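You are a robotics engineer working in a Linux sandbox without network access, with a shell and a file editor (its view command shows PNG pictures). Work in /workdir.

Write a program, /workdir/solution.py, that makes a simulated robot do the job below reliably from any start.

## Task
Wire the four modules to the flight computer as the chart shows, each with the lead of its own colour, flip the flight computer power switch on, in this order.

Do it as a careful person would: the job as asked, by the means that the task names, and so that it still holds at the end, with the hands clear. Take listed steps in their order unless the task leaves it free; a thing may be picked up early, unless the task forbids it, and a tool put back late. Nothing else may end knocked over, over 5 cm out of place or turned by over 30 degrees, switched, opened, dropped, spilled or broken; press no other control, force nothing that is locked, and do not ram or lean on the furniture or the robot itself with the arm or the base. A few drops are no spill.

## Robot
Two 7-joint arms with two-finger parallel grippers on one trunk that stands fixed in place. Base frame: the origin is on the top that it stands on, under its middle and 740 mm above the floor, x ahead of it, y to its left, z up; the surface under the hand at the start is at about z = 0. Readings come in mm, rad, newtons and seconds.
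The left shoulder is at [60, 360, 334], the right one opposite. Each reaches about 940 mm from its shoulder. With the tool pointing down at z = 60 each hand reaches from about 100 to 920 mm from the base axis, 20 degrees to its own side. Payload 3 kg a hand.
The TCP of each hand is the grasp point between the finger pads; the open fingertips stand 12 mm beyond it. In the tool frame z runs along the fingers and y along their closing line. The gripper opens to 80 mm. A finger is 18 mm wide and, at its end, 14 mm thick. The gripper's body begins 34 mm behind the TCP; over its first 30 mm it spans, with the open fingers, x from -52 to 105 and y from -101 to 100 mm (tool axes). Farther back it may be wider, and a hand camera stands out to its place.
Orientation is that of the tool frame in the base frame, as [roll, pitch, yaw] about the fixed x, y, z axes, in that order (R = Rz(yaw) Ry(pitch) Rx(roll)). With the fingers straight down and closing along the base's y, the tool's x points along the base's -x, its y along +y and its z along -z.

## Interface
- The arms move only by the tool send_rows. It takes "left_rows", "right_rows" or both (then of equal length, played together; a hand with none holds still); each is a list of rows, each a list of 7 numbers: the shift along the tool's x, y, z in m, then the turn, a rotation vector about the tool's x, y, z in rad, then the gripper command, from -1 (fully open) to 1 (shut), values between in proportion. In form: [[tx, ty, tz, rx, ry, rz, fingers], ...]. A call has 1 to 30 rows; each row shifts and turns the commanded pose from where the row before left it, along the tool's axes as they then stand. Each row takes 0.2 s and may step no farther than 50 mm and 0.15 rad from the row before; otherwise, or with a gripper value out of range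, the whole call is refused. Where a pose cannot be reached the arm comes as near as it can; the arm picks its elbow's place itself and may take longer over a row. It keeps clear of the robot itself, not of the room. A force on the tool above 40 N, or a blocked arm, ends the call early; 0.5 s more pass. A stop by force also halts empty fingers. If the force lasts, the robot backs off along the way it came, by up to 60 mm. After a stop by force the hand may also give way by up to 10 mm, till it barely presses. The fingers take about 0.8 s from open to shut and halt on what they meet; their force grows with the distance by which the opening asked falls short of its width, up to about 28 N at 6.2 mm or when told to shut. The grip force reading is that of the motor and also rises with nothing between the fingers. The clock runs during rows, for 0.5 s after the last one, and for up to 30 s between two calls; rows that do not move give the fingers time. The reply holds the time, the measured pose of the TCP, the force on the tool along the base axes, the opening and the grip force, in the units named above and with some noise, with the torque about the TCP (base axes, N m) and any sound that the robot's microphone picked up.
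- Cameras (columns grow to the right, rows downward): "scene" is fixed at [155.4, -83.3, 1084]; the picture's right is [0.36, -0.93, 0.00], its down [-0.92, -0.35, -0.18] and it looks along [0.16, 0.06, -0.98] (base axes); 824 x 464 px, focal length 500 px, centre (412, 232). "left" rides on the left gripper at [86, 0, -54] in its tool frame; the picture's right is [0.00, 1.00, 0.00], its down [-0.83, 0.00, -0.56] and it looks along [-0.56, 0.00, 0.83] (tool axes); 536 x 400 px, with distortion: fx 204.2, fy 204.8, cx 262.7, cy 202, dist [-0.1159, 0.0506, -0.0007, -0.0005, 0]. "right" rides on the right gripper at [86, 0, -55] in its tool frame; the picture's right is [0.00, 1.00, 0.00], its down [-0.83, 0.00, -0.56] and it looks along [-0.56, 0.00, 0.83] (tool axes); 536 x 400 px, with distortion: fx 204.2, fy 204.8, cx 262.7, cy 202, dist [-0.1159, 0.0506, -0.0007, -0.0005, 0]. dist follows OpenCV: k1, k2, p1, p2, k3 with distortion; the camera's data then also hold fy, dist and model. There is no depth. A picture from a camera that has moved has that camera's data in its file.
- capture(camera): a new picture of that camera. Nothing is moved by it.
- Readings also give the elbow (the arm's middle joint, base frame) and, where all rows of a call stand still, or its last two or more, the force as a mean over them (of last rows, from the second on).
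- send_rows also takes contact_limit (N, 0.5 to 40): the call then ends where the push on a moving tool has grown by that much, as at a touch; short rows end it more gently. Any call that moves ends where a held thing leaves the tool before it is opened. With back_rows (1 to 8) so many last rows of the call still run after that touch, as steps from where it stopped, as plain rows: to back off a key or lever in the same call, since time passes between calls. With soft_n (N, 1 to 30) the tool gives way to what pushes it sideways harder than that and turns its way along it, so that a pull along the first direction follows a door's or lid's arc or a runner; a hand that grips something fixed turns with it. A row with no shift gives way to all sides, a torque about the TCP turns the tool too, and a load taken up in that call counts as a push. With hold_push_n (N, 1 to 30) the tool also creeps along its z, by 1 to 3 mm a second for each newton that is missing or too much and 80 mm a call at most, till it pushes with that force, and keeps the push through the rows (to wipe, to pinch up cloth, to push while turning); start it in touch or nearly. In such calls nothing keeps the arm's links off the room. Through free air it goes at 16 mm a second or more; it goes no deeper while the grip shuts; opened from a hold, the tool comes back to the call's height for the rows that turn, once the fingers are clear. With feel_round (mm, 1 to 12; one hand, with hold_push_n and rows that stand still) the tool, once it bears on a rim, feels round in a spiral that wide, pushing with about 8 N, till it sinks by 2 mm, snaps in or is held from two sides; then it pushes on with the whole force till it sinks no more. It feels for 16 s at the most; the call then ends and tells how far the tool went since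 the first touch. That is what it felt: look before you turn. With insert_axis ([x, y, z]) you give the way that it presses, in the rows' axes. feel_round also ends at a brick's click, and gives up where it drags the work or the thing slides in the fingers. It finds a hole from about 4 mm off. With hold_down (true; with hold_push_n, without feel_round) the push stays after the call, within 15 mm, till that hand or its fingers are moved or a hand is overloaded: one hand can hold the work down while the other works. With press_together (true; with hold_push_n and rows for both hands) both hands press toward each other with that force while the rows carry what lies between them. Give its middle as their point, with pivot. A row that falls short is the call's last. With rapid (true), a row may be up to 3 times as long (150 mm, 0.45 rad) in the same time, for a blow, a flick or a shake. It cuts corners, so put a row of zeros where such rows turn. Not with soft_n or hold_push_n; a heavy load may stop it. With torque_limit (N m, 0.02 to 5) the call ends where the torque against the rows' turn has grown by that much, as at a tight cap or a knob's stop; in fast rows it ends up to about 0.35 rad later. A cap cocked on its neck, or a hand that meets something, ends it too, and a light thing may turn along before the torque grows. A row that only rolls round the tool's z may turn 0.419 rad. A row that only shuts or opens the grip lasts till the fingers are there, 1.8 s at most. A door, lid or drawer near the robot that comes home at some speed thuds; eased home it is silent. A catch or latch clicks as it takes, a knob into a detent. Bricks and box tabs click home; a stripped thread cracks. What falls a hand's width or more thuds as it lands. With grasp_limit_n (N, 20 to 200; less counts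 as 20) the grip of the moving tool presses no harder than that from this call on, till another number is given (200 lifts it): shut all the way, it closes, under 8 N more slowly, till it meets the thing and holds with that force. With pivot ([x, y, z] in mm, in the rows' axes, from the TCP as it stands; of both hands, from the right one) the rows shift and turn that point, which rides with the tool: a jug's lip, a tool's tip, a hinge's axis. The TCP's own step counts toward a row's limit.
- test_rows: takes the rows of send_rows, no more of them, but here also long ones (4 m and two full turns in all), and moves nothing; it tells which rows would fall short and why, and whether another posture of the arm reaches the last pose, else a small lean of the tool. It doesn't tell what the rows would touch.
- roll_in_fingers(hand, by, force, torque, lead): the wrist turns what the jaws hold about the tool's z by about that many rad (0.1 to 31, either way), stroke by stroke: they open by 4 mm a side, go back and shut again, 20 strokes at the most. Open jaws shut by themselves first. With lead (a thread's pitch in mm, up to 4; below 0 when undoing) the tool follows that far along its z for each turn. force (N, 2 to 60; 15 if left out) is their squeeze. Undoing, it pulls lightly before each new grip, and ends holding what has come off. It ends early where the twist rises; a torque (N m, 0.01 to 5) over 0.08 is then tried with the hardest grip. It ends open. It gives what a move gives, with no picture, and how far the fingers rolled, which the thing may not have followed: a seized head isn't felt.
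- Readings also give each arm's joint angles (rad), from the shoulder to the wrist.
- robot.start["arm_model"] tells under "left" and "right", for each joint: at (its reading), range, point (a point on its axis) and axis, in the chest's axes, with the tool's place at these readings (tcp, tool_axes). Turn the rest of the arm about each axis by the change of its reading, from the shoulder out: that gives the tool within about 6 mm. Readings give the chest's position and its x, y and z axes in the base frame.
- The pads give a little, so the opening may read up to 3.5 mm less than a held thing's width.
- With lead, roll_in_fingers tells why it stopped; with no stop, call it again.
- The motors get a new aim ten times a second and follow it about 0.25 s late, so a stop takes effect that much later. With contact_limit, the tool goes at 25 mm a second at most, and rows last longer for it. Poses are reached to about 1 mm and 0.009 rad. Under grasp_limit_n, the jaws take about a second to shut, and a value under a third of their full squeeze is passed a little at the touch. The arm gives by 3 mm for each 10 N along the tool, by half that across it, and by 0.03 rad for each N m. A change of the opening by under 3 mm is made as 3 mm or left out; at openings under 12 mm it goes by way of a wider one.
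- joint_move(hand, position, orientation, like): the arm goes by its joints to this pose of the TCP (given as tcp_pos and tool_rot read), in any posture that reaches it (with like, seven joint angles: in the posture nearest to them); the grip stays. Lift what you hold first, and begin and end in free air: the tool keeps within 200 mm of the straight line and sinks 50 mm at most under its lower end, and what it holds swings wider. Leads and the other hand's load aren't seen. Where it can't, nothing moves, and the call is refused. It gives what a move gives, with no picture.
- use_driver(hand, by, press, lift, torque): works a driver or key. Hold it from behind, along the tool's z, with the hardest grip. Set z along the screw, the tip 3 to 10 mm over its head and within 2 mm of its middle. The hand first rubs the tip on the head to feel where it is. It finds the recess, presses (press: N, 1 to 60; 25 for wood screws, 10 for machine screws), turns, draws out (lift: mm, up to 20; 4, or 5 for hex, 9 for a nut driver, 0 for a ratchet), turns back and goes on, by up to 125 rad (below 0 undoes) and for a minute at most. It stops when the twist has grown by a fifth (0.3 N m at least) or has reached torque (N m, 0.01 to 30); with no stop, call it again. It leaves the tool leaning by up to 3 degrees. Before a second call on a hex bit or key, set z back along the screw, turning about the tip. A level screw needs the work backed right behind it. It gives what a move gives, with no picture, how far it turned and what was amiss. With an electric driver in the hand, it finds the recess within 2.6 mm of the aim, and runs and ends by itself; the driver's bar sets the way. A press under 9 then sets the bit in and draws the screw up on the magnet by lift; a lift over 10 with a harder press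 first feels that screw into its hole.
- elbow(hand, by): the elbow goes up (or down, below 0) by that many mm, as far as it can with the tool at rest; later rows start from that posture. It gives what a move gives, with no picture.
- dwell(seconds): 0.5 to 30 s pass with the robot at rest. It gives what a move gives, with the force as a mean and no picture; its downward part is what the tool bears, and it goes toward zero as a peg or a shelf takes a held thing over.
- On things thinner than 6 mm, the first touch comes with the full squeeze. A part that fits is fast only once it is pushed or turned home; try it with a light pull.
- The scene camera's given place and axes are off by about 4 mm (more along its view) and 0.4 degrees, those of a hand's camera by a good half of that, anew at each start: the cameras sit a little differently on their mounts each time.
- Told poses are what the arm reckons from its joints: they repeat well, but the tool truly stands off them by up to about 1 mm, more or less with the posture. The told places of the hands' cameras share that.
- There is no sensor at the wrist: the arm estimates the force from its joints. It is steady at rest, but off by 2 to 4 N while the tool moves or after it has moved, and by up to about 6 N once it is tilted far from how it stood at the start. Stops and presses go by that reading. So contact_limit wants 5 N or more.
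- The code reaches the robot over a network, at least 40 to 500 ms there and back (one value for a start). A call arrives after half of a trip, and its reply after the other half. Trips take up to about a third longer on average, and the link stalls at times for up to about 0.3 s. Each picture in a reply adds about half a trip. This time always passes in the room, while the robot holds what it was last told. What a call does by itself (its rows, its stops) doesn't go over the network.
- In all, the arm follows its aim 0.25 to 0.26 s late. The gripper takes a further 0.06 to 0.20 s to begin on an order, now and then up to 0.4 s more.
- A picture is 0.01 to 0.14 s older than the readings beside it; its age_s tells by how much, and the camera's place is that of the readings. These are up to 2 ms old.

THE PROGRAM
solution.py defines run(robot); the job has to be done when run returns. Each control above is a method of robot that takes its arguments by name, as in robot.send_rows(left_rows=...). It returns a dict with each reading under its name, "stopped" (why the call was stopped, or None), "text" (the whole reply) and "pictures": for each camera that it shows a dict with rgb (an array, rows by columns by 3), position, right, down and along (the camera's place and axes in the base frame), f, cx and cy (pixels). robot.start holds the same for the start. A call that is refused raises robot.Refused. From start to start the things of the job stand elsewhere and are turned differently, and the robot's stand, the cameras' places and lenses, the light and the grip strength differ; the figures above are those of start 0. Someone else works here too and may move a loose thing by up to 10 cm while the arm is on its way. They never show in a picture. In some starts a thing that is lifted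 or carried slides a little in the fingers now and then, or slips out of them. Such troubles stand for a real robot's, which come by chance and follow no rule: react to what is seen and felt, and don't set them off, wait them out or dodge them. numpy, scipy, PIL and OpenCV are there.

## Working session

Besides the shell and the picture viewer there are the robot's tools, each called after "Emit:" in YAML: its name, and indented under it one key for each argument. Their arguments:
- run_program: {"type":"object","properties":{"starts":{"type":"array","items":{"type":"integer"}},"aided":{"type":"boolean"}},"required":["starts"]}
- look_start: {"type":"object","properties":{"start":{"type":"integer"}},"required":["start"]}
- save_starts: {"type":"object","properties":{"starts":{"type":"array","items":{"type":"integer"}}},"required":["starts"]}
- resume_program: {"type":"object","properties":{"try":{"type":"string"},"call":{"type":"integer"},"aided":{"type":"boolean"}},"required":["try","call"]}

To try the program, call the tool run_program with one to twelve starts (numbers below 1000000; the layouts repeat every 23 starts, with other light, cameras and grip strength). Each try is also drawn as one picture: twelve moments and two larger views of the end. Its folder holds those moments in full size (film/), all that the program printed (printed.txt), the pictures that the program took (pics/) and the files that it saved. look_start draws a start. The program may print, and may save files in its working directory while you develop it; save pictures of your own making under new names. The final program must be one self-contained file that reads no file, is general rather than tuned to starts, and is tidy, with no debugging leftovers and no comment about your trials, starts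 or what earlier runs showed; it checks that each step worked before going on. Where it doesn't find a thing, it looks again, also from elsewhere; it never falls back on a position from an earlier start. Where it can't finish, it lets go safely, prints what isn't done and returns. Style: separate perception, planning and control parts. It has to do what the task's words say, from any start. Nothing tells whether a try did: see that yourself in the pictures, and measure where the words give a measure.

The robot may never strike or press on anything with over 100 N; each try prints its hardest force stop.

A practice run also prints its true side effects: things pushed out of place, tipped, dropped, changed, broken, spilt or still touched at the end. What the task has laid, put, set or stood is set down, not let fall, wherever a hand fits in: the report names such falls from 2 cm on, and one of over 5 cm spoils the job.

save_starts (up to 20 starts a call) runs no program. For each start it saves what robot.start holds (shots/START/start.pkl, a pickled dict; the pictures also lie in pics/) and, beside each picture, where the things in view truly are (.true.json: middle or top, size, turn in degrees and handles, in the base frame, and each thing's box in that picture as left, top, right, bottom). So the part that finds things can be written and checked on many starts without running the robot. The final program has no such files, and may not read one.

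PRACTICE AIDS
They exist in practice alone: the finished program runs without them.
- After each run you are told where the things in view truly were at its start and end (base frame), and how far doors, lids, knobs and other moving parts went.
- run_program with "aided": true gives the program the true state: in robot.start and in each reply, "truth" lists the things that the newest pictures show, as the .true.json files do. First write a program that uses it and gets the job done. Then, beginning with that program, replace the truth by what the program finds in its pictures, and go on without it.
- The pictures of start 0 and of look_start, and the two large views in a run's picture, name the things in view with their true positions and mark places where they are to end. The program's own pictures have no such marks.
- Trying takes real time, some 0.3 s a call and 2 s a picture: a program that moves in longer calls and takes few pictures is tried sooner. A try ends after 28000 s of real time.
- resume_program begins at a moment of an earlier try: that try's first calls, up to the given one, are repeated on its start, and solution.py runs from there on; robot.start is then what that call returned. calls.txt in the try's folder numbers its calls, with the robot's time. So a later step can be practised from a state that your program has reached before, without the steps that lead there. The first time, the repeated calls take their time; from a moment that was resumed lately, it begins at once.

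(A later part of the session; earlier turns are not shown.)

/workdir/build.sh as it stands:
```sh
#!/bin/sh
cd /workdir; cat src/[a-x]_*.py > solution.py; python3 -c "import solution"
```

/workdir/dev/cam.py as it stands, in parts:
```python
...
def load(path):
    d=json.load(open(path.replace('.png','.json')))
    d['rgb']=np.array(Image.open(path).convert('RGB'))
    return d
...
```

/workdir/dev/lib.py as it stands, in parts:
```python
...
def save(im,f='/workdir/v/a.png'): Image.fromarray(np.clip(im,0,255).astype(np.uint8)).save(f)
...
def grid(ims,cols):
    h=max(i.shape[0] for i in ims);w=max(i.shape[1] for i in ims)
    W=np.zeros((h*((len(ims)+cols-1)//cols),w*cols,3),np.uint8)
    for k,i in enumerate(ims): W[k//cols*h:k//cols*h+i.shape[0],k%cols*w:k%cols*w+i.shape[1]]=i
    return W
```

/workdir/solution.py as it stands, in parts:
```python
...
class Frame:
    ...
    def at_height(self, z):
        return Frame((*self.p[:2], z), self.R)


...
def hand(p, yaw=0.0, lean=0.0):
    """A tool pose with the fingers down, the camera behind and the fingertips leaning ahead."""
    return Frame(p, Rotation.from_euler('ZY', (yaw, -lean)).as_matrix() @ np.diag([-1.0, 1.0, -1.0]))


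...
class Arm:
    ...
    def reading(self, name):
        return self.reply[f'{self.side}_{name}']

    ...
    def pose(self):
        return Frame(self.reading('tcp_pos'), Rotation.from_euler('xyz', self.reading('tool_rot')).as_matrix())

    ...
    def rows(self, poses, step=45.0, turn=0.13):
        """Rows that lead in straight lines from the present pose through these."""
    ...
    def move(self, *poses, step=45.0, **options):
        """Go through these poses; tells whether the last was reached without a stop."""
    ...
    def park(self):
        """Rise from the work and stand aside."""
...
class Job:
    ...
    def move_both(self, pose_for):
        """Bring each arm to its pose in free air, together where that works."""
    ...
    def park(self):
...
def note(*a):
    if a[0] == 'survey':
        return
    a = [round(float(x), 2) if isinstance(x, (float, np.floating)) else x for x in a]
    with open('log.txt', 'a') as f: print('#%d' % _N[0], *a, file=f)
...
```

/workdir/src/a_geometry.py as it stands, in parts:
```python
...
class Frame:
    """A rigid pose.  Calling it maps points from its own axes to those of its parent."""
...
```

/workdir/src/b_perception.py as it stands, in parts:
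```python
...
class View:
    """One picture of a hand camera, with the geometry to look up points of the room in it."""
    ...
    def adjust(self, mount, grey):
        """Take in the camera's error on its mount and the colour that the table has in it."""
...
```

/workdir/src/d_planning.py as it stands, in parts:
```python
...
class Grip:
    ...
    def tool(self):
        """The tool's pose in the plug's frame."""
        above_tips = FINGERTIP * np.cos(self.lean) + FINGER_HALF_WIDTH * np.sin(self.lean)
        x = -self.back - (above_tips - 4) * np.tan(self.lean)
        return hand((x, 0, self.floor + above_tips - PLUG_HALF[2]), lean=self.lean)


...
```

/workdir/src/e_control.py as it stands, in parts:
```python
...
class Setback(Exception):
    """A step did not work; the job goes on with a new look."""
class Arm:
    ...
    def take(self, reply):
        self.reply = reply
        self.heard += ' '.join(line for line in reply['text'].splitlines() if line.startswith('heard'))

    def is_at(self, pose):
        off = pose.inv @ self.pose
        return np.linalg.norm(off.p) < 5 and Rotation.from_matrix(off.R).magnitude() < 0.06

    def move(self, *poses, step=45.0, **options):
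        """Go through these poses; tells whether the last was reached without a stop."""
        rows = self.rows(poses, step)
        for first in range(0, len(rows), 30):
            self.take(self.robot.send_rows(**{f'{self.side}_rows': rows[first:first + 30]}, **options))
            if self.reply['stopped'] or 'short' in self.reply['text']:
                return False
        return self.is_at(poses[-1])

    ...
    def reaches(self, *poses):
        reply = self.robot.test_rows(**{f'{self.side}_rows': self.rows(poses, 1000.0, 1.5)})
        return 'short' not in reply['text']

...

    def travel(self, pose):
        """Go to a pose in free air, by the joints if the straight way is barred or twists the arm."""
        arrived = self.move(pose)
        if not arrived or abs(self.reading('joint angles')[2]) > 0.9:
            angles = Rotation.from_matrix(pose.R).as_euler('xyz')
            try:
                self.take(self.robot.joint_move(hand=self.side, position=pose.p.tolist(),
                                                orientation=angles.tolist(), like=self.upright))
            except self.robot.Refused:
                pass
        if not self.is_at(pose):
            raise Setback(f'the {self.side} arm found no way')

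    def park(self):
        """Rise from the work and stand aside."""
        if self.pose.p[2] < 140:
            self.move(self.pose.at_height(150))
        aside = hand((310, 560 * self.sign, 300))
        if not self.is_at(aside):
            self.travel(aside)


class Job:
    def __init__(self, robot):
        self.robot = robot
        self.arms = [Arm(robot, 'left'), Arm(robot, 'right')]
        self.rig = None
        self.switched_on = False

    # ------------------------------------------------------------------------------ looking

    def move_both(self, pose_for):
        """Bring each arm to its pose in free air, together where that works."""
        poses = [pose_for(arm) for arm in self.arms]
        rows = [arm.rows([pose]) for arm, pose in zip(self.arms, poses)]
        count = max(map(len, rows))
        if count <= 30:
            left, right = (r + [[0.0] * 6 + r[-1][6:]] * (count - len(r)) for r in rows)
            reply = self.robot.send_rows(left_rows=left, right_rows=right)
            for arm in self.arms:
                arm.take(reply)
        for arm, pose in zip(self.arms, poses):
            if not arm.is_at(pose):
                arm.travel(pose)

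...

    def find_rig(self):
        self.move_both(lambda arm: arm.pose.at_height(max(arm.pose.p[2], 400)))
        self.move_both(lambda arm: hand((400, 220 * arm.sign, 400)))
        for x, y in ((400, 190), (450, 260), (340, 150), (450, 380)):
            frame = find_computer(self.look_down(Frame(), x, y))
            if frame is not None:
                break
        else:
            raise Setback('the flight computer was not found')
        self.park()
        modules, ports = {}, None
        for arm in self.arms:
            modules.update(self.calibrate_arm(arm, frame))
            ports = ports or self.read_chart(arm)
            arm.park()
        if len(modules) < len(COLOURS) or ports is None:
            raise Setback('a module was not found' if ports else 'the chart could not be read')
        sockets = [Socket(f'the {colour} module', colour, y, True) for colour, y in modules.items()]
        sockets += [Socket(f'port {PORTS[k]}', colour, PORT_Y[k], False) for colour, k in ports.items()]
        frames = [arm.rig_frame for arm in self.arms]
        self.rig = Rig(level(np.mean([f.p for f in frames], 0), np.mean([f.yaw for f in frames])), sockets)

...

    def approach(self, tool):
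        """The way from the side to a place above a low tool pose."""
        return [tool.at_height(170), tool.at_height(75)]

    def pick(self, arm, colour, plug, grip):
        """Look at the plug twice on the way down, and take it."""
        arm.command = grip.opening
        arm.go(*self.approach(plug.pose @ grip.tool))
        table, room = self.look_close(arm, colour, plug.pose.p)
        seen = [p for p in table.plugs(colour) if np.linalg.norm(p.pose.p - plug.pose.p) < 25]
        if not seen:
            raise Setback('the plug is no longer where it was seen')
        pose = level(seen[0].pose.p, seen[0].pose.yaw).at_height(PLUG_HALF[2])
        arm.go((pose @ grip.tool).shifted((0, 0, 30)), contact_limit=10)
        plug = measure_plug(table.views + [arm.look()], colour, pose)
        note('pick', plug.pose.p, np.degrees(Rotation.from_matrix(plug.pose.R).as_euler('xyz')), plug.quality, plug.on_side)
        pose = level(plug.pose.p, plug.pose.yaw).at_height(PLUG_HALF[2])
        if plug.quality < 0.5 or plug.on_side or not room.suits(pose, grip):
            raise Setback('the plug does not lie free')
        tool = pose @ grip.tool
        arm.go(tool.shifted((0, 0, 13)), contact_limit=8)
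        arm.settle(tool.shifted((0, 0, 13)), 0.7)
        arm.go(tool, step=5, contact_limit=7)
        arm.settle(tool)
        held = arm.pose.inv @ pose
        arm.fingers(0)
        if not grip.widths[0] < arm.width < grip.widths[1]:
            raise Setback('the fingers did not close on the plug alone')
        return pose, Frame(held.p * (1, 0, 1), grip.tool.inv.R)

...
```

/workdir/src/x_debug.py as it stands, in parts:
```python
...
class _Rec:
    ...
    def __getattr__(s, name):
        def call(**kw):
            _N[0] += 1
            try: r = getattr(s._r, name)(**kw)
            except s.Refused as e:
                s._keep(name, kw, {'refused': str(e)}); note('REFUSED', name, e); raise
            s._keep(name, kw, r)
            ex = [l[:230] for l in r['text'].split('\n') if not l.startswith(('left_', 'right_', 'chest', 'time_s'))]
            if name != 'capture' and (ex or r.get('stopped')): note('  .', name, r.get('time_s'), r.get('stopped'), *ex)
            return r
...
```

```bash
cd /workdir; d=$(ls -d runs/*_start0 | tail -1); echo $d; cut -c1-900 $d/printed.txt | head -12; cat $d/log.txt | tail -3
```

```text
runs/014_start0
{'stopped': None, 'every row is in reach': '', 'truth': [{'name': 'data lead', 'centre': [273.0, 69.0, 4.0], 'corners': [[217.0, 117.0, 2.0], [210.0, 28.0, 3.0], [372.0, 3.0, 7.0], [377.0, 128.0, 7.0]], 'top_z': 7.0}, {'name': 'plug', 'centre': [398.0, 128.0, 7.0], 'size': [20.0, 14.0, 47.0], 'yaw': -92.0, 'tilt': 90, 'foot_top_z': [0.0, 14.0]}, {'name': 'plug', 'centre': [393.0, 2.0, 7.0], 'size': [20.0, 14.0, 47.0], 'yaw': -90.0, 'tilt': 90, 'foot_top_z': [0.0, 14.0]}, {'name': 'data lead', 'centre': [262.0, -246.0, 3.0], 'corners': [[226.0, -179.0, 2.0], [191.0, -255.0, 2.0], [330.0, -343.0, 7.0], [379.0, -230.0, 7.0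]], 'top_z': 7.0}, {'name': 'plug', 'centre': [399.0, -238.0, 7.0], 'size': [20.0, 14.0, 47.0], 'yaw': -114.0, 'tilt': 90, 'foot_top_z': [0.0, 14.0]}, {'name': 'plug', 'centre': [349.0, -352.0, 7.0], 'size': [20.0, 14.0, 47.0], 'yaw': -114.0, 'tilt': 90, 'foot_top_z': [0.0
{'stopped': None, 'left hand would fall short': 'row 2, 3 (row 2: the arm is stretched; short by 137.0 mm and 0.0 rad; another posture of the arm reaches the last pose)', 'truth': [{'name': 'data lead', 'centre': [273.0, 69.0, 4.0], 'corners': [[217.0, 117.0, 2.0], [210.0, 28.0, 3.0], [372.0, 3.0, 7.0], [377.0, 128.0, 7.0]], 'top_z': 7.0}, {'name': 'plug', 'centre': [398.0, 128.0, 7.0], 'size': [20.0, 14.0, 47.0], 'yaw': -92.0, 'tilt': 90, 'foot_top_z': [0.0, 14.0]}, {'name': 'plug', 'centre': [393.0, 2.0, 7.0], 'size': [20.0, 14.0, 47.0], 'yaw': -90.0, 'tilt': 90, 'foot_top_z': [0.0, 14.0]}, {'name': 'data lead', 'centre': [262.0, -246.0, 3.0], 'corners': [[226.0, -179.0, 2.0], [191.0, -255.0, 2.0], [330.0, -343.0, 7.0], [379.0, -230.0, 7.0]], 'top_z': 7.0}, {'name': 'plug', 'centre': [399.0, -238.0, 7.0], 'size': [20.0, 14.0, 47.0], 'yaw': -114.0, 'tilt': 90, 'foot_top_z': [0.0, 14.0]}
{'stopped': None, 'left hand would fall short': "row 3 (row 3: the arm would meet the robot's body; short by 0.0 mm and 0.489 rad; another posture of the arm reaches the last pose)", 'truth': [{'name': 'data lead', 'centre': [273.0, 69.0, 4.0], 'corners': [[217.0, 117.0, 2.0], [210.0, 28.0, 3.0], [372.0, 3.0, 7.0], [377.0, 128.0, 7.0]], 'top_z': 7.0}, {'name': 'plug', 'centre': [398.0, 128.0, 7.0], 'size': [20.0, 14.0, 47.0], 'yaw': -92.0, 'tilt': 90, 'foot_top_z': [0.0, 14.0]}, {'name': 'plug', 'centre': [393.0, 2.0, 7.0], 'size': [20.0, 14.0, 47.0], 'yaw': -90.0, 'tilt': 90, 'foot_top_z': [0.0, 14.0]}, {'name': 'data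 lead', 'centre': [262.0, -246.0, 3.0], 'corners': [[226.0, -179.0, 2.0], [191.0, -255.0, 2.0], [330.0, -343.0, 7.0], [379.0, -230.0, 7.0]], 'top_z': 7.0}, {'name': 'plug', 'centre': [399.0, -238.0, 7.0], 'size': [20.0, 14.0, 47.0], 'yaw': -114.0, 'tilt': 90, 'foot_top_z': 
{'stopped': None, 'left hand would fall short': "row 1, 2 (row 1: the arm would meet the robot's body; short by 259.0 mm and 0.209 rad; another posture of the arm reaches the last pose)", 'truth': [{'name': 'data lead', 'centre': [273.0, 69.0, 4.0], 'corners': [[217.0, 117.0, 2.0], [210.0, 28.0, 3.0], [372.0, 3.0, 7.0], [377.0, 128.0, 7.0]], 'top_z': 7.0}, {'name': 'plug', 'centre': [398.0, 128.0, 7.0], 'size': [20.0, 14.0, 47.0], 'yaw': -92.0, 'tilt': 90, 'foot_top_z': [0.0, 14.0]}, {'name': 'plug', 'centre': [393.0, 2.0, 7.0], 'size': [20.0, 14.0, 47.0], 'yaw': -90.0, 'tilt': 90, 'foot_top_z': [0.0, 14.0]}, {'name': 'data lead', 'centre': [262.0, -246.0, 3.0], 'corners': [[226.0, -179.0, 2.0], [191.0, -255.0, 2.0], [330.0, -343.0, 7.0], [379.0, -230.0, 7.0]], 'top_z': 7.0}, {'name': 'plug', 'centre': [399.0, -238.0, 7.0], 'size': [20.0, 14.0, 47.0], 'yaw': -114.0, 'tilt': 90, 'foot_top
{'stopped': None, 'left hand would fall short': "row 1, 2 (row 1: the arm would meet the robot's body; short by 76.0 mm and 0.087 rad; another posture of the arm reaches the last pose)", 'truth': [{'name': 'data lead', 'centre': [273.0, 69.0, 4.0], 'corners': [[217.0, 117.0, 2.0], [210.0, 28.0, 3.0], [372.0, 3.0, 7.0], [377.0, 128.0, 7.0]], 'top_z': 7.0}, {'name': 'plug', 'centre': [398.0, 128.0, 7.0], 'size': [20.0, 14.0, 47.0], 'yaw': -92.0, 'tilt': 90, 'foot_top_z': [0.0, 14.0]}, {'name': 'plug', 'centre': [393.0, 2.0, 7.0], 'size': [20.0, 14.0, 47.0], 'yaw': -90.0, 'tilt': 90, 'foot_top_z': [0.0, 14.0]}, {'name':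 'data lead', 'centre': [262.0, -246.0, 3.0], 'corners': [[226.0, -179.0, 2.0], [191.0, -255.0, 2.0], [330.0, -343.0, 7.0], [379.0, -230.0, 7.0]], 'top_z': 7.0}, {'name': 'plug', 'centre': [399.0, -238.0, 7.0], 'size': [20.0, 14.0, 47.0], 'yaw': -114.0, 'tilt': 90, 'foot_top_
time_s: 12.4
left_tcp_pos: [399.6, -100.7, 200.4]
left_tool_rot: [-3.14, -0.002, -1.344]
left_ft_force: [1.2, 1.0, 0.3]
left_wrist_torque: [0.04, 0.32, 0.0]
left_grip_width: 80.0
left_gripper_force: 0.0
#8   . send_rows 8.3 None left joints allow a turn about the tool's z of: [5.236, -1.047]
#9   . send_rows 12.4 None left hand out of reach, approached as far as the arm can: row 15 (row 15: the arm would meet the robot's body; short by 0.0 mm and 0.07 rad) left joints allow a turn about the tool's z of: [6.283, 0.0]
#9 END 22
```

```bash
cd /workdir; cat src/[a-x]_*.py > solution.py; cat >> solution.py <<'E'
def _run(robot):
    J=Job(robot); L,R=J.arms
    J.move_both(lambda arm: arm.pose.at_height(400)); J.park()
    def t(A,*poses):
        r=robot._r.test_rows(**{A.side+'_rows':A.rows(poses,1000,1.5)}); s=r['text']
        return 'ok' if 'in reach' in s else s[s.index('(')+1:].replace('the arm would meet the robot\'s','').split(';')[0][:22]
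    for lean in (0.15,0.3):
      for y in (100,160,210,260,310,360,410):
        note('T',lean,y,'|',t(L,hand((370,y,170)),hand((370,y,75)),hand((370,y,75),0,lean),hand((370,y,18),0,lean),hand((430,y,36),0,lean)),
          '|',t(L,hand((420,y,170)),hand((420,y,170),0,lean),hand((370,y,18),0,lean),hand((430,y,36),0,lean)),
          '|',t(L,hand((400,360,170)),hand((400,360,75)),hand((400,360,75),0,lean),hand((370,y,75),0,lean),hand((370,y,18),0,lean),hand((430,y,36),0,lean)),
          '| R',t(R,hand((370,y,170),0,lean),hand((370,y,18),0,lean),hand((430,y,36),0,lean)))
    for x in (200,250,300,350):
        note('V',x,[(y,t(L,hand((x,y,170)),hand((x,y,15)),hand((365,y,54)))) for y in (-300,-100,0,100,200,300,400,500)])
    for y in (310,410):
        for p in (hand((400,y,170)),hand((400,y,75)),hand((400,y,75),0,.1),hand((400,y,75),0,.2),hand((400,y,75),0,.3),hand((370,y,45),0,.3),hand((400,y,75),0,.3),hand((400,y,150),0,.3),hand((310,560,300))):
            note('M',L.move(p),L.pose.p,L.reading('joint angles'))
E
```

```text
(no output)
```

Emit:
run_program:
  starts: [0]

```text
start 0: the program ran to its end; ended at 49 s after 108 calls; force stops 0; side effects: none; picture: runs/015_start0/film.png
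truly, at the start (base frame, mm): data lead middle [273.0, 69.0, 4.0]; plug middle [398.0, 128.0, 7.0], turned -92.0 degrees; plug middle [393.0, 2.0, 7.0], turned -90.0 degrees; data lead middle [262.0, -246.0, 3.0]; plug middle [399.0, -238.0, 7.0], turned -114.0 degrees; plug middle [349.0, -352.0, 7.0], turned -114.0 degrees; data lead middle [271.0, 235.0, 3.0]; plug middle [375.0, 325.0, 7.0], turned -76.0 degrees; plug middle [405.0, 205.0, 7.0], turned -76.0 degrees; data lead middle [290.0, -62.0, 3.0]; plug middle [427.0, -52.0, 7.0], turned -105.0 degrees; plug middle [382.0, -161.0, 7.0], turned -114.0 degrees; flight computer power switch middle [497.0, -70.0, 72.0], turned to -0.0 degrees (shut 0.0, open 50.0); wiring chart middle [624.0, 0.0, 171.0], turned -90.0 degrees; brushless motor middle [764.0, 262.0, 178.0], turned 70.0 degrees; propeller middle [880.0, -210.0, 168.0], turned -2.0 degrees
truly, at the end (base frame, mm): data lead middle [273.0, 69.0, 4.0]; plug middle [398.0, 128.0, 7.0], turned -92.0 degrees; plug middle [393.0, 2.0, 7.0], turned -90.0 degrees; data lead middle [262.0, -246.0, 3.0]; plug middle [399.0, -238.0, 7.0], turned -114.0 degrees; plug middle [349.0, -352.0, 7.0], turned -114.0 degrees; data lead middle [271.0, 235.0, 3.0]; plug middle [375.0, 325.0, 7.0], turned -76.0 degrees; plug middle [405.0, 205.0, 7.0], turned -76.0 degrees; data lead middle [290.0, -62.0, 3.0]; plug middle [427.0, -52.0, 7.0], turned -105.0 degrees; plug middle [382.0, -161.0, 7.0], turned -114.0 degrees; flight computer power switch middle [497.0, -70.0, 72.0], turned to -0.0 degrees (shut 0.0, open 50.0)
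truly, parts that move: flight computer power switch turns from 0 (shut) to 50 (open) degrees: -0 at the start, -0 to -0 on the way, -0 at the end
```

```bash
cd /workdir; d=$(ls -d runs/*_start0 | tail -1); cut -c1-260 $d/log.txt | grep -v "joints allow"
```

```text
#2 T 0.15 100 | ok | ok | ok | R ok
#2 T 0.15 160 | ok | ok | ok | R ok
#2 T 0.15 210 | ok | ok | ok | R ok
#2 T 0.15 260 | ok | ok | ok | R ok
#2 T 0.15 310 | ok | ok | ok | R ok
#2 T 0.15 360 | ok | ok | ok | R ok
#2 T 0.15 410 | ok | ok | ok | R row 1: the arm is stre
#2 T 0.3 100 | ok | ok | ok | R ok
#2 T 0.3 160 | ok | ok | ok | R ok
#2 T 0.3 210 | ok | ok | ok | R ok
#2 T 0.3 260 | ok | ok | ok | R ok
#2 T 0.3 310 | ok | ok | ok | R ok
#2 T 0.3 360 | ok | ok | ok | R ok
#2 T 0.3 410 | ok | ok | ok | R row 2: the arm is stre
#2 V 200 [(-300, 'row 1: the arm would m'), (-100, 'row 1:  body'), (0, 'row 1:  body'), (100, 'row 1:  body'), (200, 'row 1:  body'), (300, 'row 1: joint 2, 4 at i'), (400, 'row 1:  body'), (500, 'row 1:  body')]
#2 V 250 [(-300, 'row 1: the arm would m'), (-100, 'ok'), (0, 'ok'), (100, 'row 1:  body'), (200, 'row 1:  body'), (300, 'row 1:  body'), (400, 'row 1:  body'), (500, 'row 1: joint 2, 4 at i')]
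#2 V 300 [(-300, 'ok'), (-100, 'ok'), (0, 'ok'), (100, 'ok'), (200, 'row 1:  body'), (300, 'row 1:  body'), (400, 'row 1:  body'), (500, 'ok')]
#2 V 350 [(-300, 'ok'), (-100, 'ok'), (0, 'ok'), (100, 'ok'), (200, 'ok'), (300, 'ok'), (400, 'ok'), (500, 'ok')]
#3 M True [399.8 310.8 169.7] [0.171, -0.305, -0.031, 2.894, -0.024, 0.557, 0.164]
#4 M True [400.8 310.1  74.9] [0.176, 0.068, -0.03, 2.883, -0.003, 0.194, 0.15]
#5 M True [399.6 310.5  75.2] [0.223, 0.075, -0.105, 2.946, -0.122, 0.014, 0.244]
#6 M True [400.5 308.9  75.2] [0.569, 0.11, -0.442, 2.981, -0.162, -0.134, 0.3]
#7 M True [400.1 311.2  74.5] [0.654, 0.178, -0.494, 3.021, -0.086, -0.337, 0.267]
#8 M True [369.1 309.8  45.2] [0.939, 0.44, -0.808, 3.035, -0.464, -0.565, 0.67]
#9 M True [399.9 309.9  75.1] [0.967, 0.236, -0.908, 2.995, -0.503, -0.339, 0.593]
#10 M True [400.1 310.2 149.6] [-0.553, -0.333, 1.037, 2.974, 1.141, 0.159, -0.616]
#11 M True [309.3 559.3 301.3] [-1.182, -0.794, 0.494, 2.784, 0.38, 1.119, -0.993]
#12 M True [401.3 409.8 169.5] [-1.005, -0.478, 0.997, 2.852, 0.658, 0.677, -0.6]
#13 M True [400.6 410.5  75.4] [-2.121, -0.162, 2.135, 2.854, 0.628, 0.241, -0.597]
#14 M True [400.  409.3  75.2] [-2.318, -0.143, 2.398, 2.868, 0.939, 0.108, -0.845]
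#15 M True [400.3 410.9  74.8] [-2.505, -0.169, 2.639, 2.796, 1.524, 0.052, -1.374]
#16 M True [399.6 409.4  74.9] [-2.445, -0.199, 2.553, 2.716, 2.121, 0.08, -1.976]
#17 M True [369.7 410.   45. ] [-2.267, -0.318, 2.386, 2.758, 2.288, 0.225, -2.098]
#18 M True [400.4 410.1  74.8] [-2.244, -0.229, 2.374, 2.733, 2.044, 0.119, -1.864]
#19 M True [399.5 409.7 150.4] [-1.11, -0.597, 1.286, 2.932, 1.468, 0.506, -1.154]
#20 M True [310.4 561.2 299.1] [-1.412, -0.89, 0.696, 2.766, 0.571, 1.196, -1.164]
#20 END 107
```

```bash
cd /workdir; python3 - <<'E'
s=open('src/e_control.py').read()
s=s.replace("or 'short' in self.reply['text']:","or 'out of reach' in self.reply['text']:")
s=s.replace("return 'short' not in reply['text']","return 'fall short' not in reply['text']")
i=s.index("    def travel(self, pose):"); j=s.index("class Job:")
s=s[:i]+'''    def untwist(self, pose):
        """Go to a pose in free air by the joints, into the posture nearest to that of the start."""
        angles = Rotation.from_matrix(pose.R).as_euler('xyz')
        try:
            self.take(self.robot.joint_move(hand=self.side, position=pose.p.tolist(),
                                            orientation=angles.tolist(), like=self.upright))
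        except self.robot.Refused:
            pass

    def travel(self, pose):
        """Go to a pose in free air, by the joints if the straight way is barred."""
        if not self.move(pose):
            self.untwist(pose)
        if not self.is_at(pose):
            raise Setback(f'the {self.side} arm found no way')

    @property
    def twisted(self):
        return np.abs(np.array(self.reading('joint angles'))[[2, 4]]).max() > 0.8

    @property
    def aside(self):
        """Where the hand waits, out of the other's way."""
        return hand((340, 560 * self.sign, 300))


'''+s[j:]
i=s.index("    def park(self):\n        for arm"); j=s.index("    def find_rig")
s=s[:i]+'''    def park(self):
        """Bring both hands up from the work and aside."""
        for arm in self.arms:
            if arm.pose.p[2] < 120:
                arm.move(*approach(arm.pose)[::-1])
        if not all(arm.is_at(arm.aside) for arm in self.arms):
            self.move_both(lambda arm: arm.aside)
        for arm in self.arms:
            if arm.twisted:
                arm.untwist(arm.aside)

'''+s[j:]
s=s.replace("            arm.park()\n","            self.park()\n")
i=s.index("    def approach(self, tool):"); j=s.index("    def pick(")
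s=s[:i]+s[j:]
s=s.replace("self.approach(","approach(")
s=s.replace("""            for arm in self.arms:
                if arm.pose.p[2] < 140:
                    arm.move(arm.pose.at_height(150))
                    arm.travel(self.rig.frame @ hand((-55, 200 * arm.sign, 230), lean=-0.15))
""","""            self.park()
""")
open('src/e_control.py','w').write(s)
s=open('src/d_planning.py').read()
s+='''

def approach(tool):
    """The way down to a low tool pose.  It begins far enough out for the arm to pass its own shoulder."""
    return [Frame((max(tool.p[0], 400), tool.p[1], 160), tool.R), tool.at_height(75)]
'''
open('src/d_planning.py','w').write(s)
s=open('src/x_debug.py').read()
s=s.replace("'chest', 'time_s'))]","'chest', 'time_s', 'every row')) and 'joints allow' not in l]")
open('src/x_debug.py','w').write(s)
E
./build.sh
```

```text
(no output)
```

Emit:
run_program:
  starts: [0,2,3,5]
  aided: true

```text
start 0: the program ran to its end; ended at 50 s after 34 calls; force stops 0; side effects: none; picture: runs/016_start0/film.png
truly, at the start (base frame, mm): data lead middle [273.0, 69.0, 4.0]; plug middle [398.0, 128.0, 7.0], turned -92.0 degrees; plug middle [393.0, 2.0, 7.0], turned -90.0 degrees; data lead middle [262.0, -246.0, 3.0]; plug middle [399.0, -238.0, 7.0], turned -114.0 degrees; plug middle [349.0, -352.0, 7.0], turned -114.0 degrees; data lead middle [271.0, 235.0, 3.0]; plug middle [375.0, 325.0, 7.0], turned -76.0 degrees; plug middle [405.0, 205.0, 7.0], turned -76.0 degrees; data lead middle [290.0, -62.0, 3.0]; plug middle [427.0, -52.0, 7.0], turned -105.0 degrees; plug middle [382.0, -161.0, 7.0], turned -114.0 degrees; flight computer power switch middle [497.0, -70.0, 72.0], turned to -0.0 degrees (shut 0.0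, open 50.0); wiring chart middle [624.0, 0.0, 171.0], turned -90.0 degrees; brushless motor middle [764.0, 262.0, 178.0], turned 70.0 degrees; propeller middle [880.0, -210.0, 168.0], turned -2.0 degrees
truly, at the end (base frame, mm): data lead middle [273.0, 69.0, 4.0]; plug middle [398.0, 128.0, 7.0], turned -92.0 degrees; plug middle [393.0, 2.0, 7.0], turned -90.0 degrees; data lead middle [262.0, -246.0, 3.0]; plug middle [399.0, -238.0, 7.0], turned -114.0 degrees; plug middle [349.0, -352.0, 7.0], turned -114.0 degrees; data lead middle [271.0, 235.0, 3.0]; plug middle [375.0, 325.0, 7.0], turned -76.0 degrees; plug middle [405.0, 205.0, 7.0], turned -76.0 degrees; data lead middle [290.0, -62.0, 3.0]; plug middle [427.0, -52.0, 7.0], turned -105.0 degrees; plug middle [382.0, -161.0, 7.0], turned -114.0 degrees; flight computer power switch middle [497.0, -70.0, 72.0], turned to -0.0 degrees (shut 0.0, open 50.0)
truly, parts that move: flight computer power switch turns from 0 (shut) to 50 (open) degrees: -0 at the start, -0 to -0 on the way, -0 at the end
CRASH Traceback (most recent call last):
  File "solution.py", line 1224, in run
    try: _run(_Rec(robot))
         ~~~~^^^^^^^^^^^^^
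  File "solution.py", line 1185, in run
    job.find_rig()
    ~~~~~~~~~~~~^^
  File "solution.py", line 927, in find_rig
    raise Setback('a module was not found' if ports else 'the chart could not be read')
<run_path>.Setback: a module was not found

start 2: the program ran to its end; ended at 47 s after 34 calls; force stops 0; side effects: none; picture: runs/016_start2/film.png
truly, at the start (base frame, mm): data lead middle [219.0, 45.0, 3.0]; plug middle [320.0, 139.0, 7.0], turned -74.0 degrees; plug middle [354.0, 20.0, 7.0], turned -74.0 degrees; data lead middle [173.0, -168.0, 4.0]; plug middle [300.0, -114.0, 7.0], turned -93.0 degrees; plug middle [292.0, -237.0, 7.0], turned -94.0 degrees; data lead middle [282.0, 249.0, 3.0]; plug middle [416.0, 279.0, 7.0], turned -104.0 degrees; plug middle [385.0, 158.0, 7.0], turned -104.0 degrees; data lead middle [252.0, -112.0, 3.0]; plug middle [371.0, -43.0, 7.0], turned -87.0 degrees; plug middle [378.0, -167.0, 7.0], turned -87.0 degrees; flight computer power switch middle [497.0, -70.0, 72.0], turned to -0.0 degrees (shut 0.0, open 50.0); brushless motor middle [756.0, 182.0, 178.0], turned 110.0 degrees; brushless motor middle [764.0, 262.0, 178.0], turned 70.0 degrees; servo middle [870.0, 190.0, 179.0], turned -8.0 degrees
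truly, at the end (base frame, mm): data lead middle [219.0, 45.0, 3.0]; plug middle [320.0, 139.0, 7.0], turned -74.0 degrees; plug middle [354.0, 20.0, 7.0], turned -74.0 degrees; data lead middle [173.0, -168.0, 4.0]; plug middle [300.0, -114.0, 7.0], turned -93.0 degrees; plug middle [292.0, -237.0, 7.0], turned -94.0 degrees; data lead middle [282.0, 249.0, 3.0]; plug middle [416.0, 279.0, 7.0], turned -104.0 degrees; plug middle [385.0, 158.0, 7.0], turned -104.0 degrees; data lead middle [252.0, -112.0, 3.0]; plug middle [371.0, -43.0, 7.0], turned -87.0 degrees; plug middle [378.0, -167.0, 7.0], turned -87.0 degrees; flight computer power switch middle [497.0, -70.0, 72.0], turned to -0.0 degrees (shut 0.0, open 50.0)
truly, parts that move: flight computer power switch turns from 0 (shut) to 50 (open) degrees: -0 at the start, -0 to -0 on the way, -0 at the end; propeller balancer test button slides from 0 (shut) to 3 (open) mm: -0 at the start, -0 to -0 on the way, -0 at the end
CRASH Traceback (most recent call last):
  File "solution.py", line 1224, in run
    try: _run(_Rec(robot))
         ~~~~^^^^^^^^^^^^^
  File "solution.py", line 1185, in run
    job.find_rig()
    ~~~~~~~~~~~~^^
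  File "solution.py", line 927, in find_rig
    raise Setback('a module was not found' if ports else 'the chart could not be read')
<run_path>.Setback: a module was not found

start 3: the program ran to its end; ended at 47 s after 34 calls; force stops 0; side effects: none; picture: runs/016_start3/film.png
truly, at the start (base frame, mm): data lead middle [172.0, -97.0, 3.0]; plug middle [249.0, 17.0, 7.0], turned -60.0 degrees; plug middle [310.0, -91.0, 7.0], turned -60.0 degrees; data lead middle [342.0, -347.0, 3.0]; plug middle [445.0, -256.0, 7.0], turned -75.0 degrees; plug middle [477.0, -376.0, 7.0], turned -75.0 degrees; data lead middle [282.0, 328.0, 3.0]; plug middle [418.0, 304.0, 7.0], turned -127.0 degrees; plug middle [344.0, 205.0, 7.0], turned -127.0 degrees; data lead middle [301.0, -26.0, 4.0]; plug middle [430.0, -6.0, 7.0], turned -113.0 degrees; plug middle [381.0, -120.0, 7.0], turned -113.0 degrees; flight computer power switch middle [497.0, -70.0, 72.0], turned to -0.0 degrees (shut 0.0, open 50.0); brushless motor middle [764.0, 262.0, 178.0], turned 70.0 degrees; wiring chart middle [624.0, 0.0, 171.0], turned -90.0 degrees; servo middle [870.0, 190.0, 179.0], turned -8.0 degrees
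truly, at the end (base frame, mm): data lead middle [172.0, -97.0, 3.0]; plug middle [249.0, 17.0, 7.0], turned -60.0 degrees; plug middle [310.0, -91.0, 7.0], turned -60.0 degrees; data lead middle [342.0, -347.0, 3.0]; plug middle [445.0, -256.0, 7.0], turned -75.0 degrees; plug middle [477.0, -376.0, 7.0], turned -75.0 degrees; data lead middle [282.0, 328.0, 3.0]; plug middle [418.0, 304.0, 7.0], turned -127.0 degrees; data lead middle [301.0, -26.0, 4.0]; plug middle [430.0, -6.0, 7.0], turned -113.0 degrees; plug middle [381.0, -120.0, 7.0], turned -113.0 degrees; flight computer power switch middle [497.0, -70.0, 72.0], turned to -0.0 degrees (shut 0.0, open 50.0)
truly, parts that move: flight computer power switch turns from 0 (shut) to 50 (open) degrees: -0 at the start, -0 to -0 on the way, -0 at the end
CRASH Traceback (most recent call last):
  File "solution.py", line 1224, in run
    try: _run(_Rec(robot))
         ~~~~^^^^^^^^^^^^^
  File "solution.py", line 1185, in run
    job.find_rig()
    ~~~~~~~~~~~~^^
  File "solution.py", line 927, in find_rig
    raise Setback('a module was not found' if ports else 'the chart could not be read')
<run_path>.Setback: a module was not found

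start 5: the program ran to its end; ended at 53 s after 34 calls; force stops 0; side effects: none; picture: runs/016_start5/film.png
truly, at the start (base frame, mm): data lead middle [207.0, 36.0, 4.0]; plug middle [343.0, 58.0, 7.0], turned -107.0 degrees; plug middle [306.0, -60.0, 7.0], turned -108.0 degrees; data lead middle [361.0, -348.0, 3.0]; plug middle [466.0, -258.0, 7.0], turned -76.0 degrees; plug middle [496.0, -379.0, 7.0], turned -76.0 degrees; data lead middle [267.0, 206.0, 3.0]; plug middle [376.0, 291.0, 7.0], turned -79.0 degrees; plug middle [400.0, 169.0, 7.0], turned -79.0 degrees; data lead middle [206.0, -71.0, 3.0]; plug middle [329.0, -10.0, 7.0], turned -90.0 degrees; plug middle [328.0, -134.0, 7.0], turned -90.0 degrees; flight computer power switch middle [497.0, -70.0, 72.0], turned to -0.0 degrees (shut 0.0, open 50.0); brushless motor middle [764.0, 262.0, 178.0], turned 70.0 degrees; brushless motor middle [756.0, 182.0, 178.0], turned 110.0 degrees; black servo horn middle [890.0, 262.0, 202.0], turned to 25.0 degrees (shut -60.0, open 60.0)
truly, at the end (base frame, mm): data lead middle [207.0, 36.0, 4.0]; plug middle [343.0, 58.0, 7.0], turned -107.0 degrees; plug middle [306.0, -60.0, 7.0], turned -108.0 degrees; data lead middle [361.0, -348.0, 3.0]; plug middle [466.0, -258.0, 7.0], turned -76.0 degrees; plug middle [496.0, -379.0, 7.0], turned -76.0 degrees; data lead middle [267.0, 206.0, 3.0]; plug middle [376.0, 291.0, 7.0], turned -79.0 degrees; plug middle [400.0, 169.0, 7.0], turned -79.0 degrees; data lead middle [206.0, -71.0, 3.0]; plug middle [329.0, -10.0, 7.0], turned -90.0 degrees; plug middle [328.0, -134.0, 7.0], turned -90.0 degrees; flight computer power switch middle [497.0, -70.0, 72.0], turned to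 -0.0 degrees (shut 0.0, open 50.0)
truly, parts that move: flight computer power switch turns from 0 (shut) to 50 (open) degrees: -0 at the start, -0 to -0 on the way, -0 at the end; black servo horn turns from -60 (shut) to 60 (open) degrees: 25 at the start, 25 to 25 on the way, 25 at the end
CRASH Traceback (most recent call last):
  File "solution.py", line 1224, in run
    try: _run(_Rec(robot))
         ~~~~^^^^^^^^^^^^^
  File "solution.py", line 1185, in run
    job.find_rig()
    ~~~~~~~~~~~~^^
  File "solution.py", line 927, in find_rig
    raise Setback('a module was not found' if ports else 'the chart could not be read')
<run_path>.Setback: a module was not found
```

```bash
cd /workdir; d=$(ls -d runs/*_start0 | tail -1); cut -c1-200 $d/log.txt
```

```text
#14 calib 30 0.06
#14 calibrated left [ 0.43  1.85 -3.54 -0.   -0.   -0.  ] [455.03  -0.44  -0.56] 0.01
#16 module red [  0.   309.28  41.05]
#18 module red [  0.   308.54  40.33]
#20 module red [  0.   310.21  41.54]
#22 chart {'red': 3.97, 'yellow': 0.04, 'green': 4.98, 'blue': 2.01}
#31 calib 30 0.1
#31 calibrated right [ 0.71  0.94  0.95 -0.    0.   -0.01] [454.36  -0.13  -0.23] 0.01
#33 module green [   0.   -189.66   36.52]
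#33 module blue [   0.   -311.34   36.59]
#34 CRASH Traceback (most recent call last):
  File "solution.py", line 1224, in run
    try: _run(_Rec(robot))
         ~~~~^^^^^^^^^^^^^
  File "solution.py", line 1185, in run
    job.find_rig()
    ~~~~~~~~~~~~^^
  File "solution.py", line 927, in find_rig
    raise Setback('a module was not found' if ports else 'the chart could not be read')
<run_path>.Setback: a module was not found

#34 END 89
```

```bash
cd /workdir; cat >> dev/lib.py <<'E'
def loadrec(d):
    if not d.startswith('/'): d='/workdir/runs/'+d
    out=[]
    with open(d+'/rec.pkl','rb') as f:
        while True:
            try: out.append(pickle.load(f))
            except EOFError: break
    return out
def unpack(r):
    r=dict(r)
    if r.get('pictures'): r['pictures']={c:{**p,'rgb':cv2.imdecode(p['rgb'],1)} for c,p in r['pictures'].items()}
    return r
def views_of(rec):
    """call number -> (side, View, truth)"""
    last=rec[0][2]; out={}
    for n,(name,kw,r) in enumerate(rec):
        if 'left_tcp_pos' in r: last=r
        if name=='capture' and kw['camera']!='scene':
            s=kw['camera']; out[n]=(s,r,last)
    return out
def mkview(item,cal=None):
    s,r,last=item
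    v=View(unpack(r)['pictures'][s],Frame(last[s+'_tcp_pos'],Rotation.from_euler('xyz',last[s+'_tool_rot']).as_matrix()),last[s+'_grip_width'])
    v.side=s; v.truth=r.get('truth')
    return v.adjust(*cal[s][:2]) if cal else v
class Stop(BaseException): pass
class Replay:
    class Refused(Exception): pass
    def __init__(s,d,upto=10**9): s.rec=loadrec(d); s.n=0; s.start=s.rec[0][2]; s.upto=upto
    def __getattr__(s,name):
        def call(**kw):
            s.n+=1
            if s.n>=len(s.rec) or s.n>s.upto or s.rec[s.n][0]!=name: raise Stop((s.n,name))
            if 'refused' in s.rec[s.n][2]: raise s.Refused()
            return unpack(s.rec[s.n][2])
        return call
def lab(im,t):
    im=np.ascontiguousarray(np.clip(im,0,255).astype(np.uint8)); cv2.putText(im,str(t),(3,12),0,0.45,(255,0,255)); return im
E
cat > dev/pics.py <<'E'
exec(open('/workdir/dev/lib.py').read())
import argparse
a=argparse.ArgumentParser(); a.add_argument('items',nargs='+'); a.add_argument('-c',type=int,default=3); a.add_argument('-s',type=float,default=1); a.add_argument('--crop'); a.add_argument('-g',type=float,default=1)
a=a.parse_args(); ims=[]
for it in a.items:
    d,ns=it.split(':'); W=views_of(loadrec(d))
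    sel=[]
    for t in ns.split(','):
        if '-' in t: lo,hi=map(int,t.split('-')); sel+=[n for n in W if lo<=n<=hi]
        else: sel.append(max(n for n in W if n<=int(t)))
    for n in sel:
        im=unpack(W[n][1])['pictures'][W[n][0]]['rgb']
        if a.crop: l,t,r,b=map(int,a.crop.split(',')); im=im[t:b,l:r]
        im=cv2.resize(im[::-1,::-1],None,fx=a.s,fy=a.s,interpolation=cv2.INTER_CUBIC if a.s>1 else cv2.INTER_AREA)
        ims.append(lab(255*(im/255.)**a.g,f'{d[4:]} #{n} {W[n][0]}'))
save(grid(ims,a.c))
E
python3 dev/pics.py 016_start0:4,5,16,18,20,22 016_start3:16 016_start5:16 016_start2:16 -s 0.9
```

```text
(no output)
```

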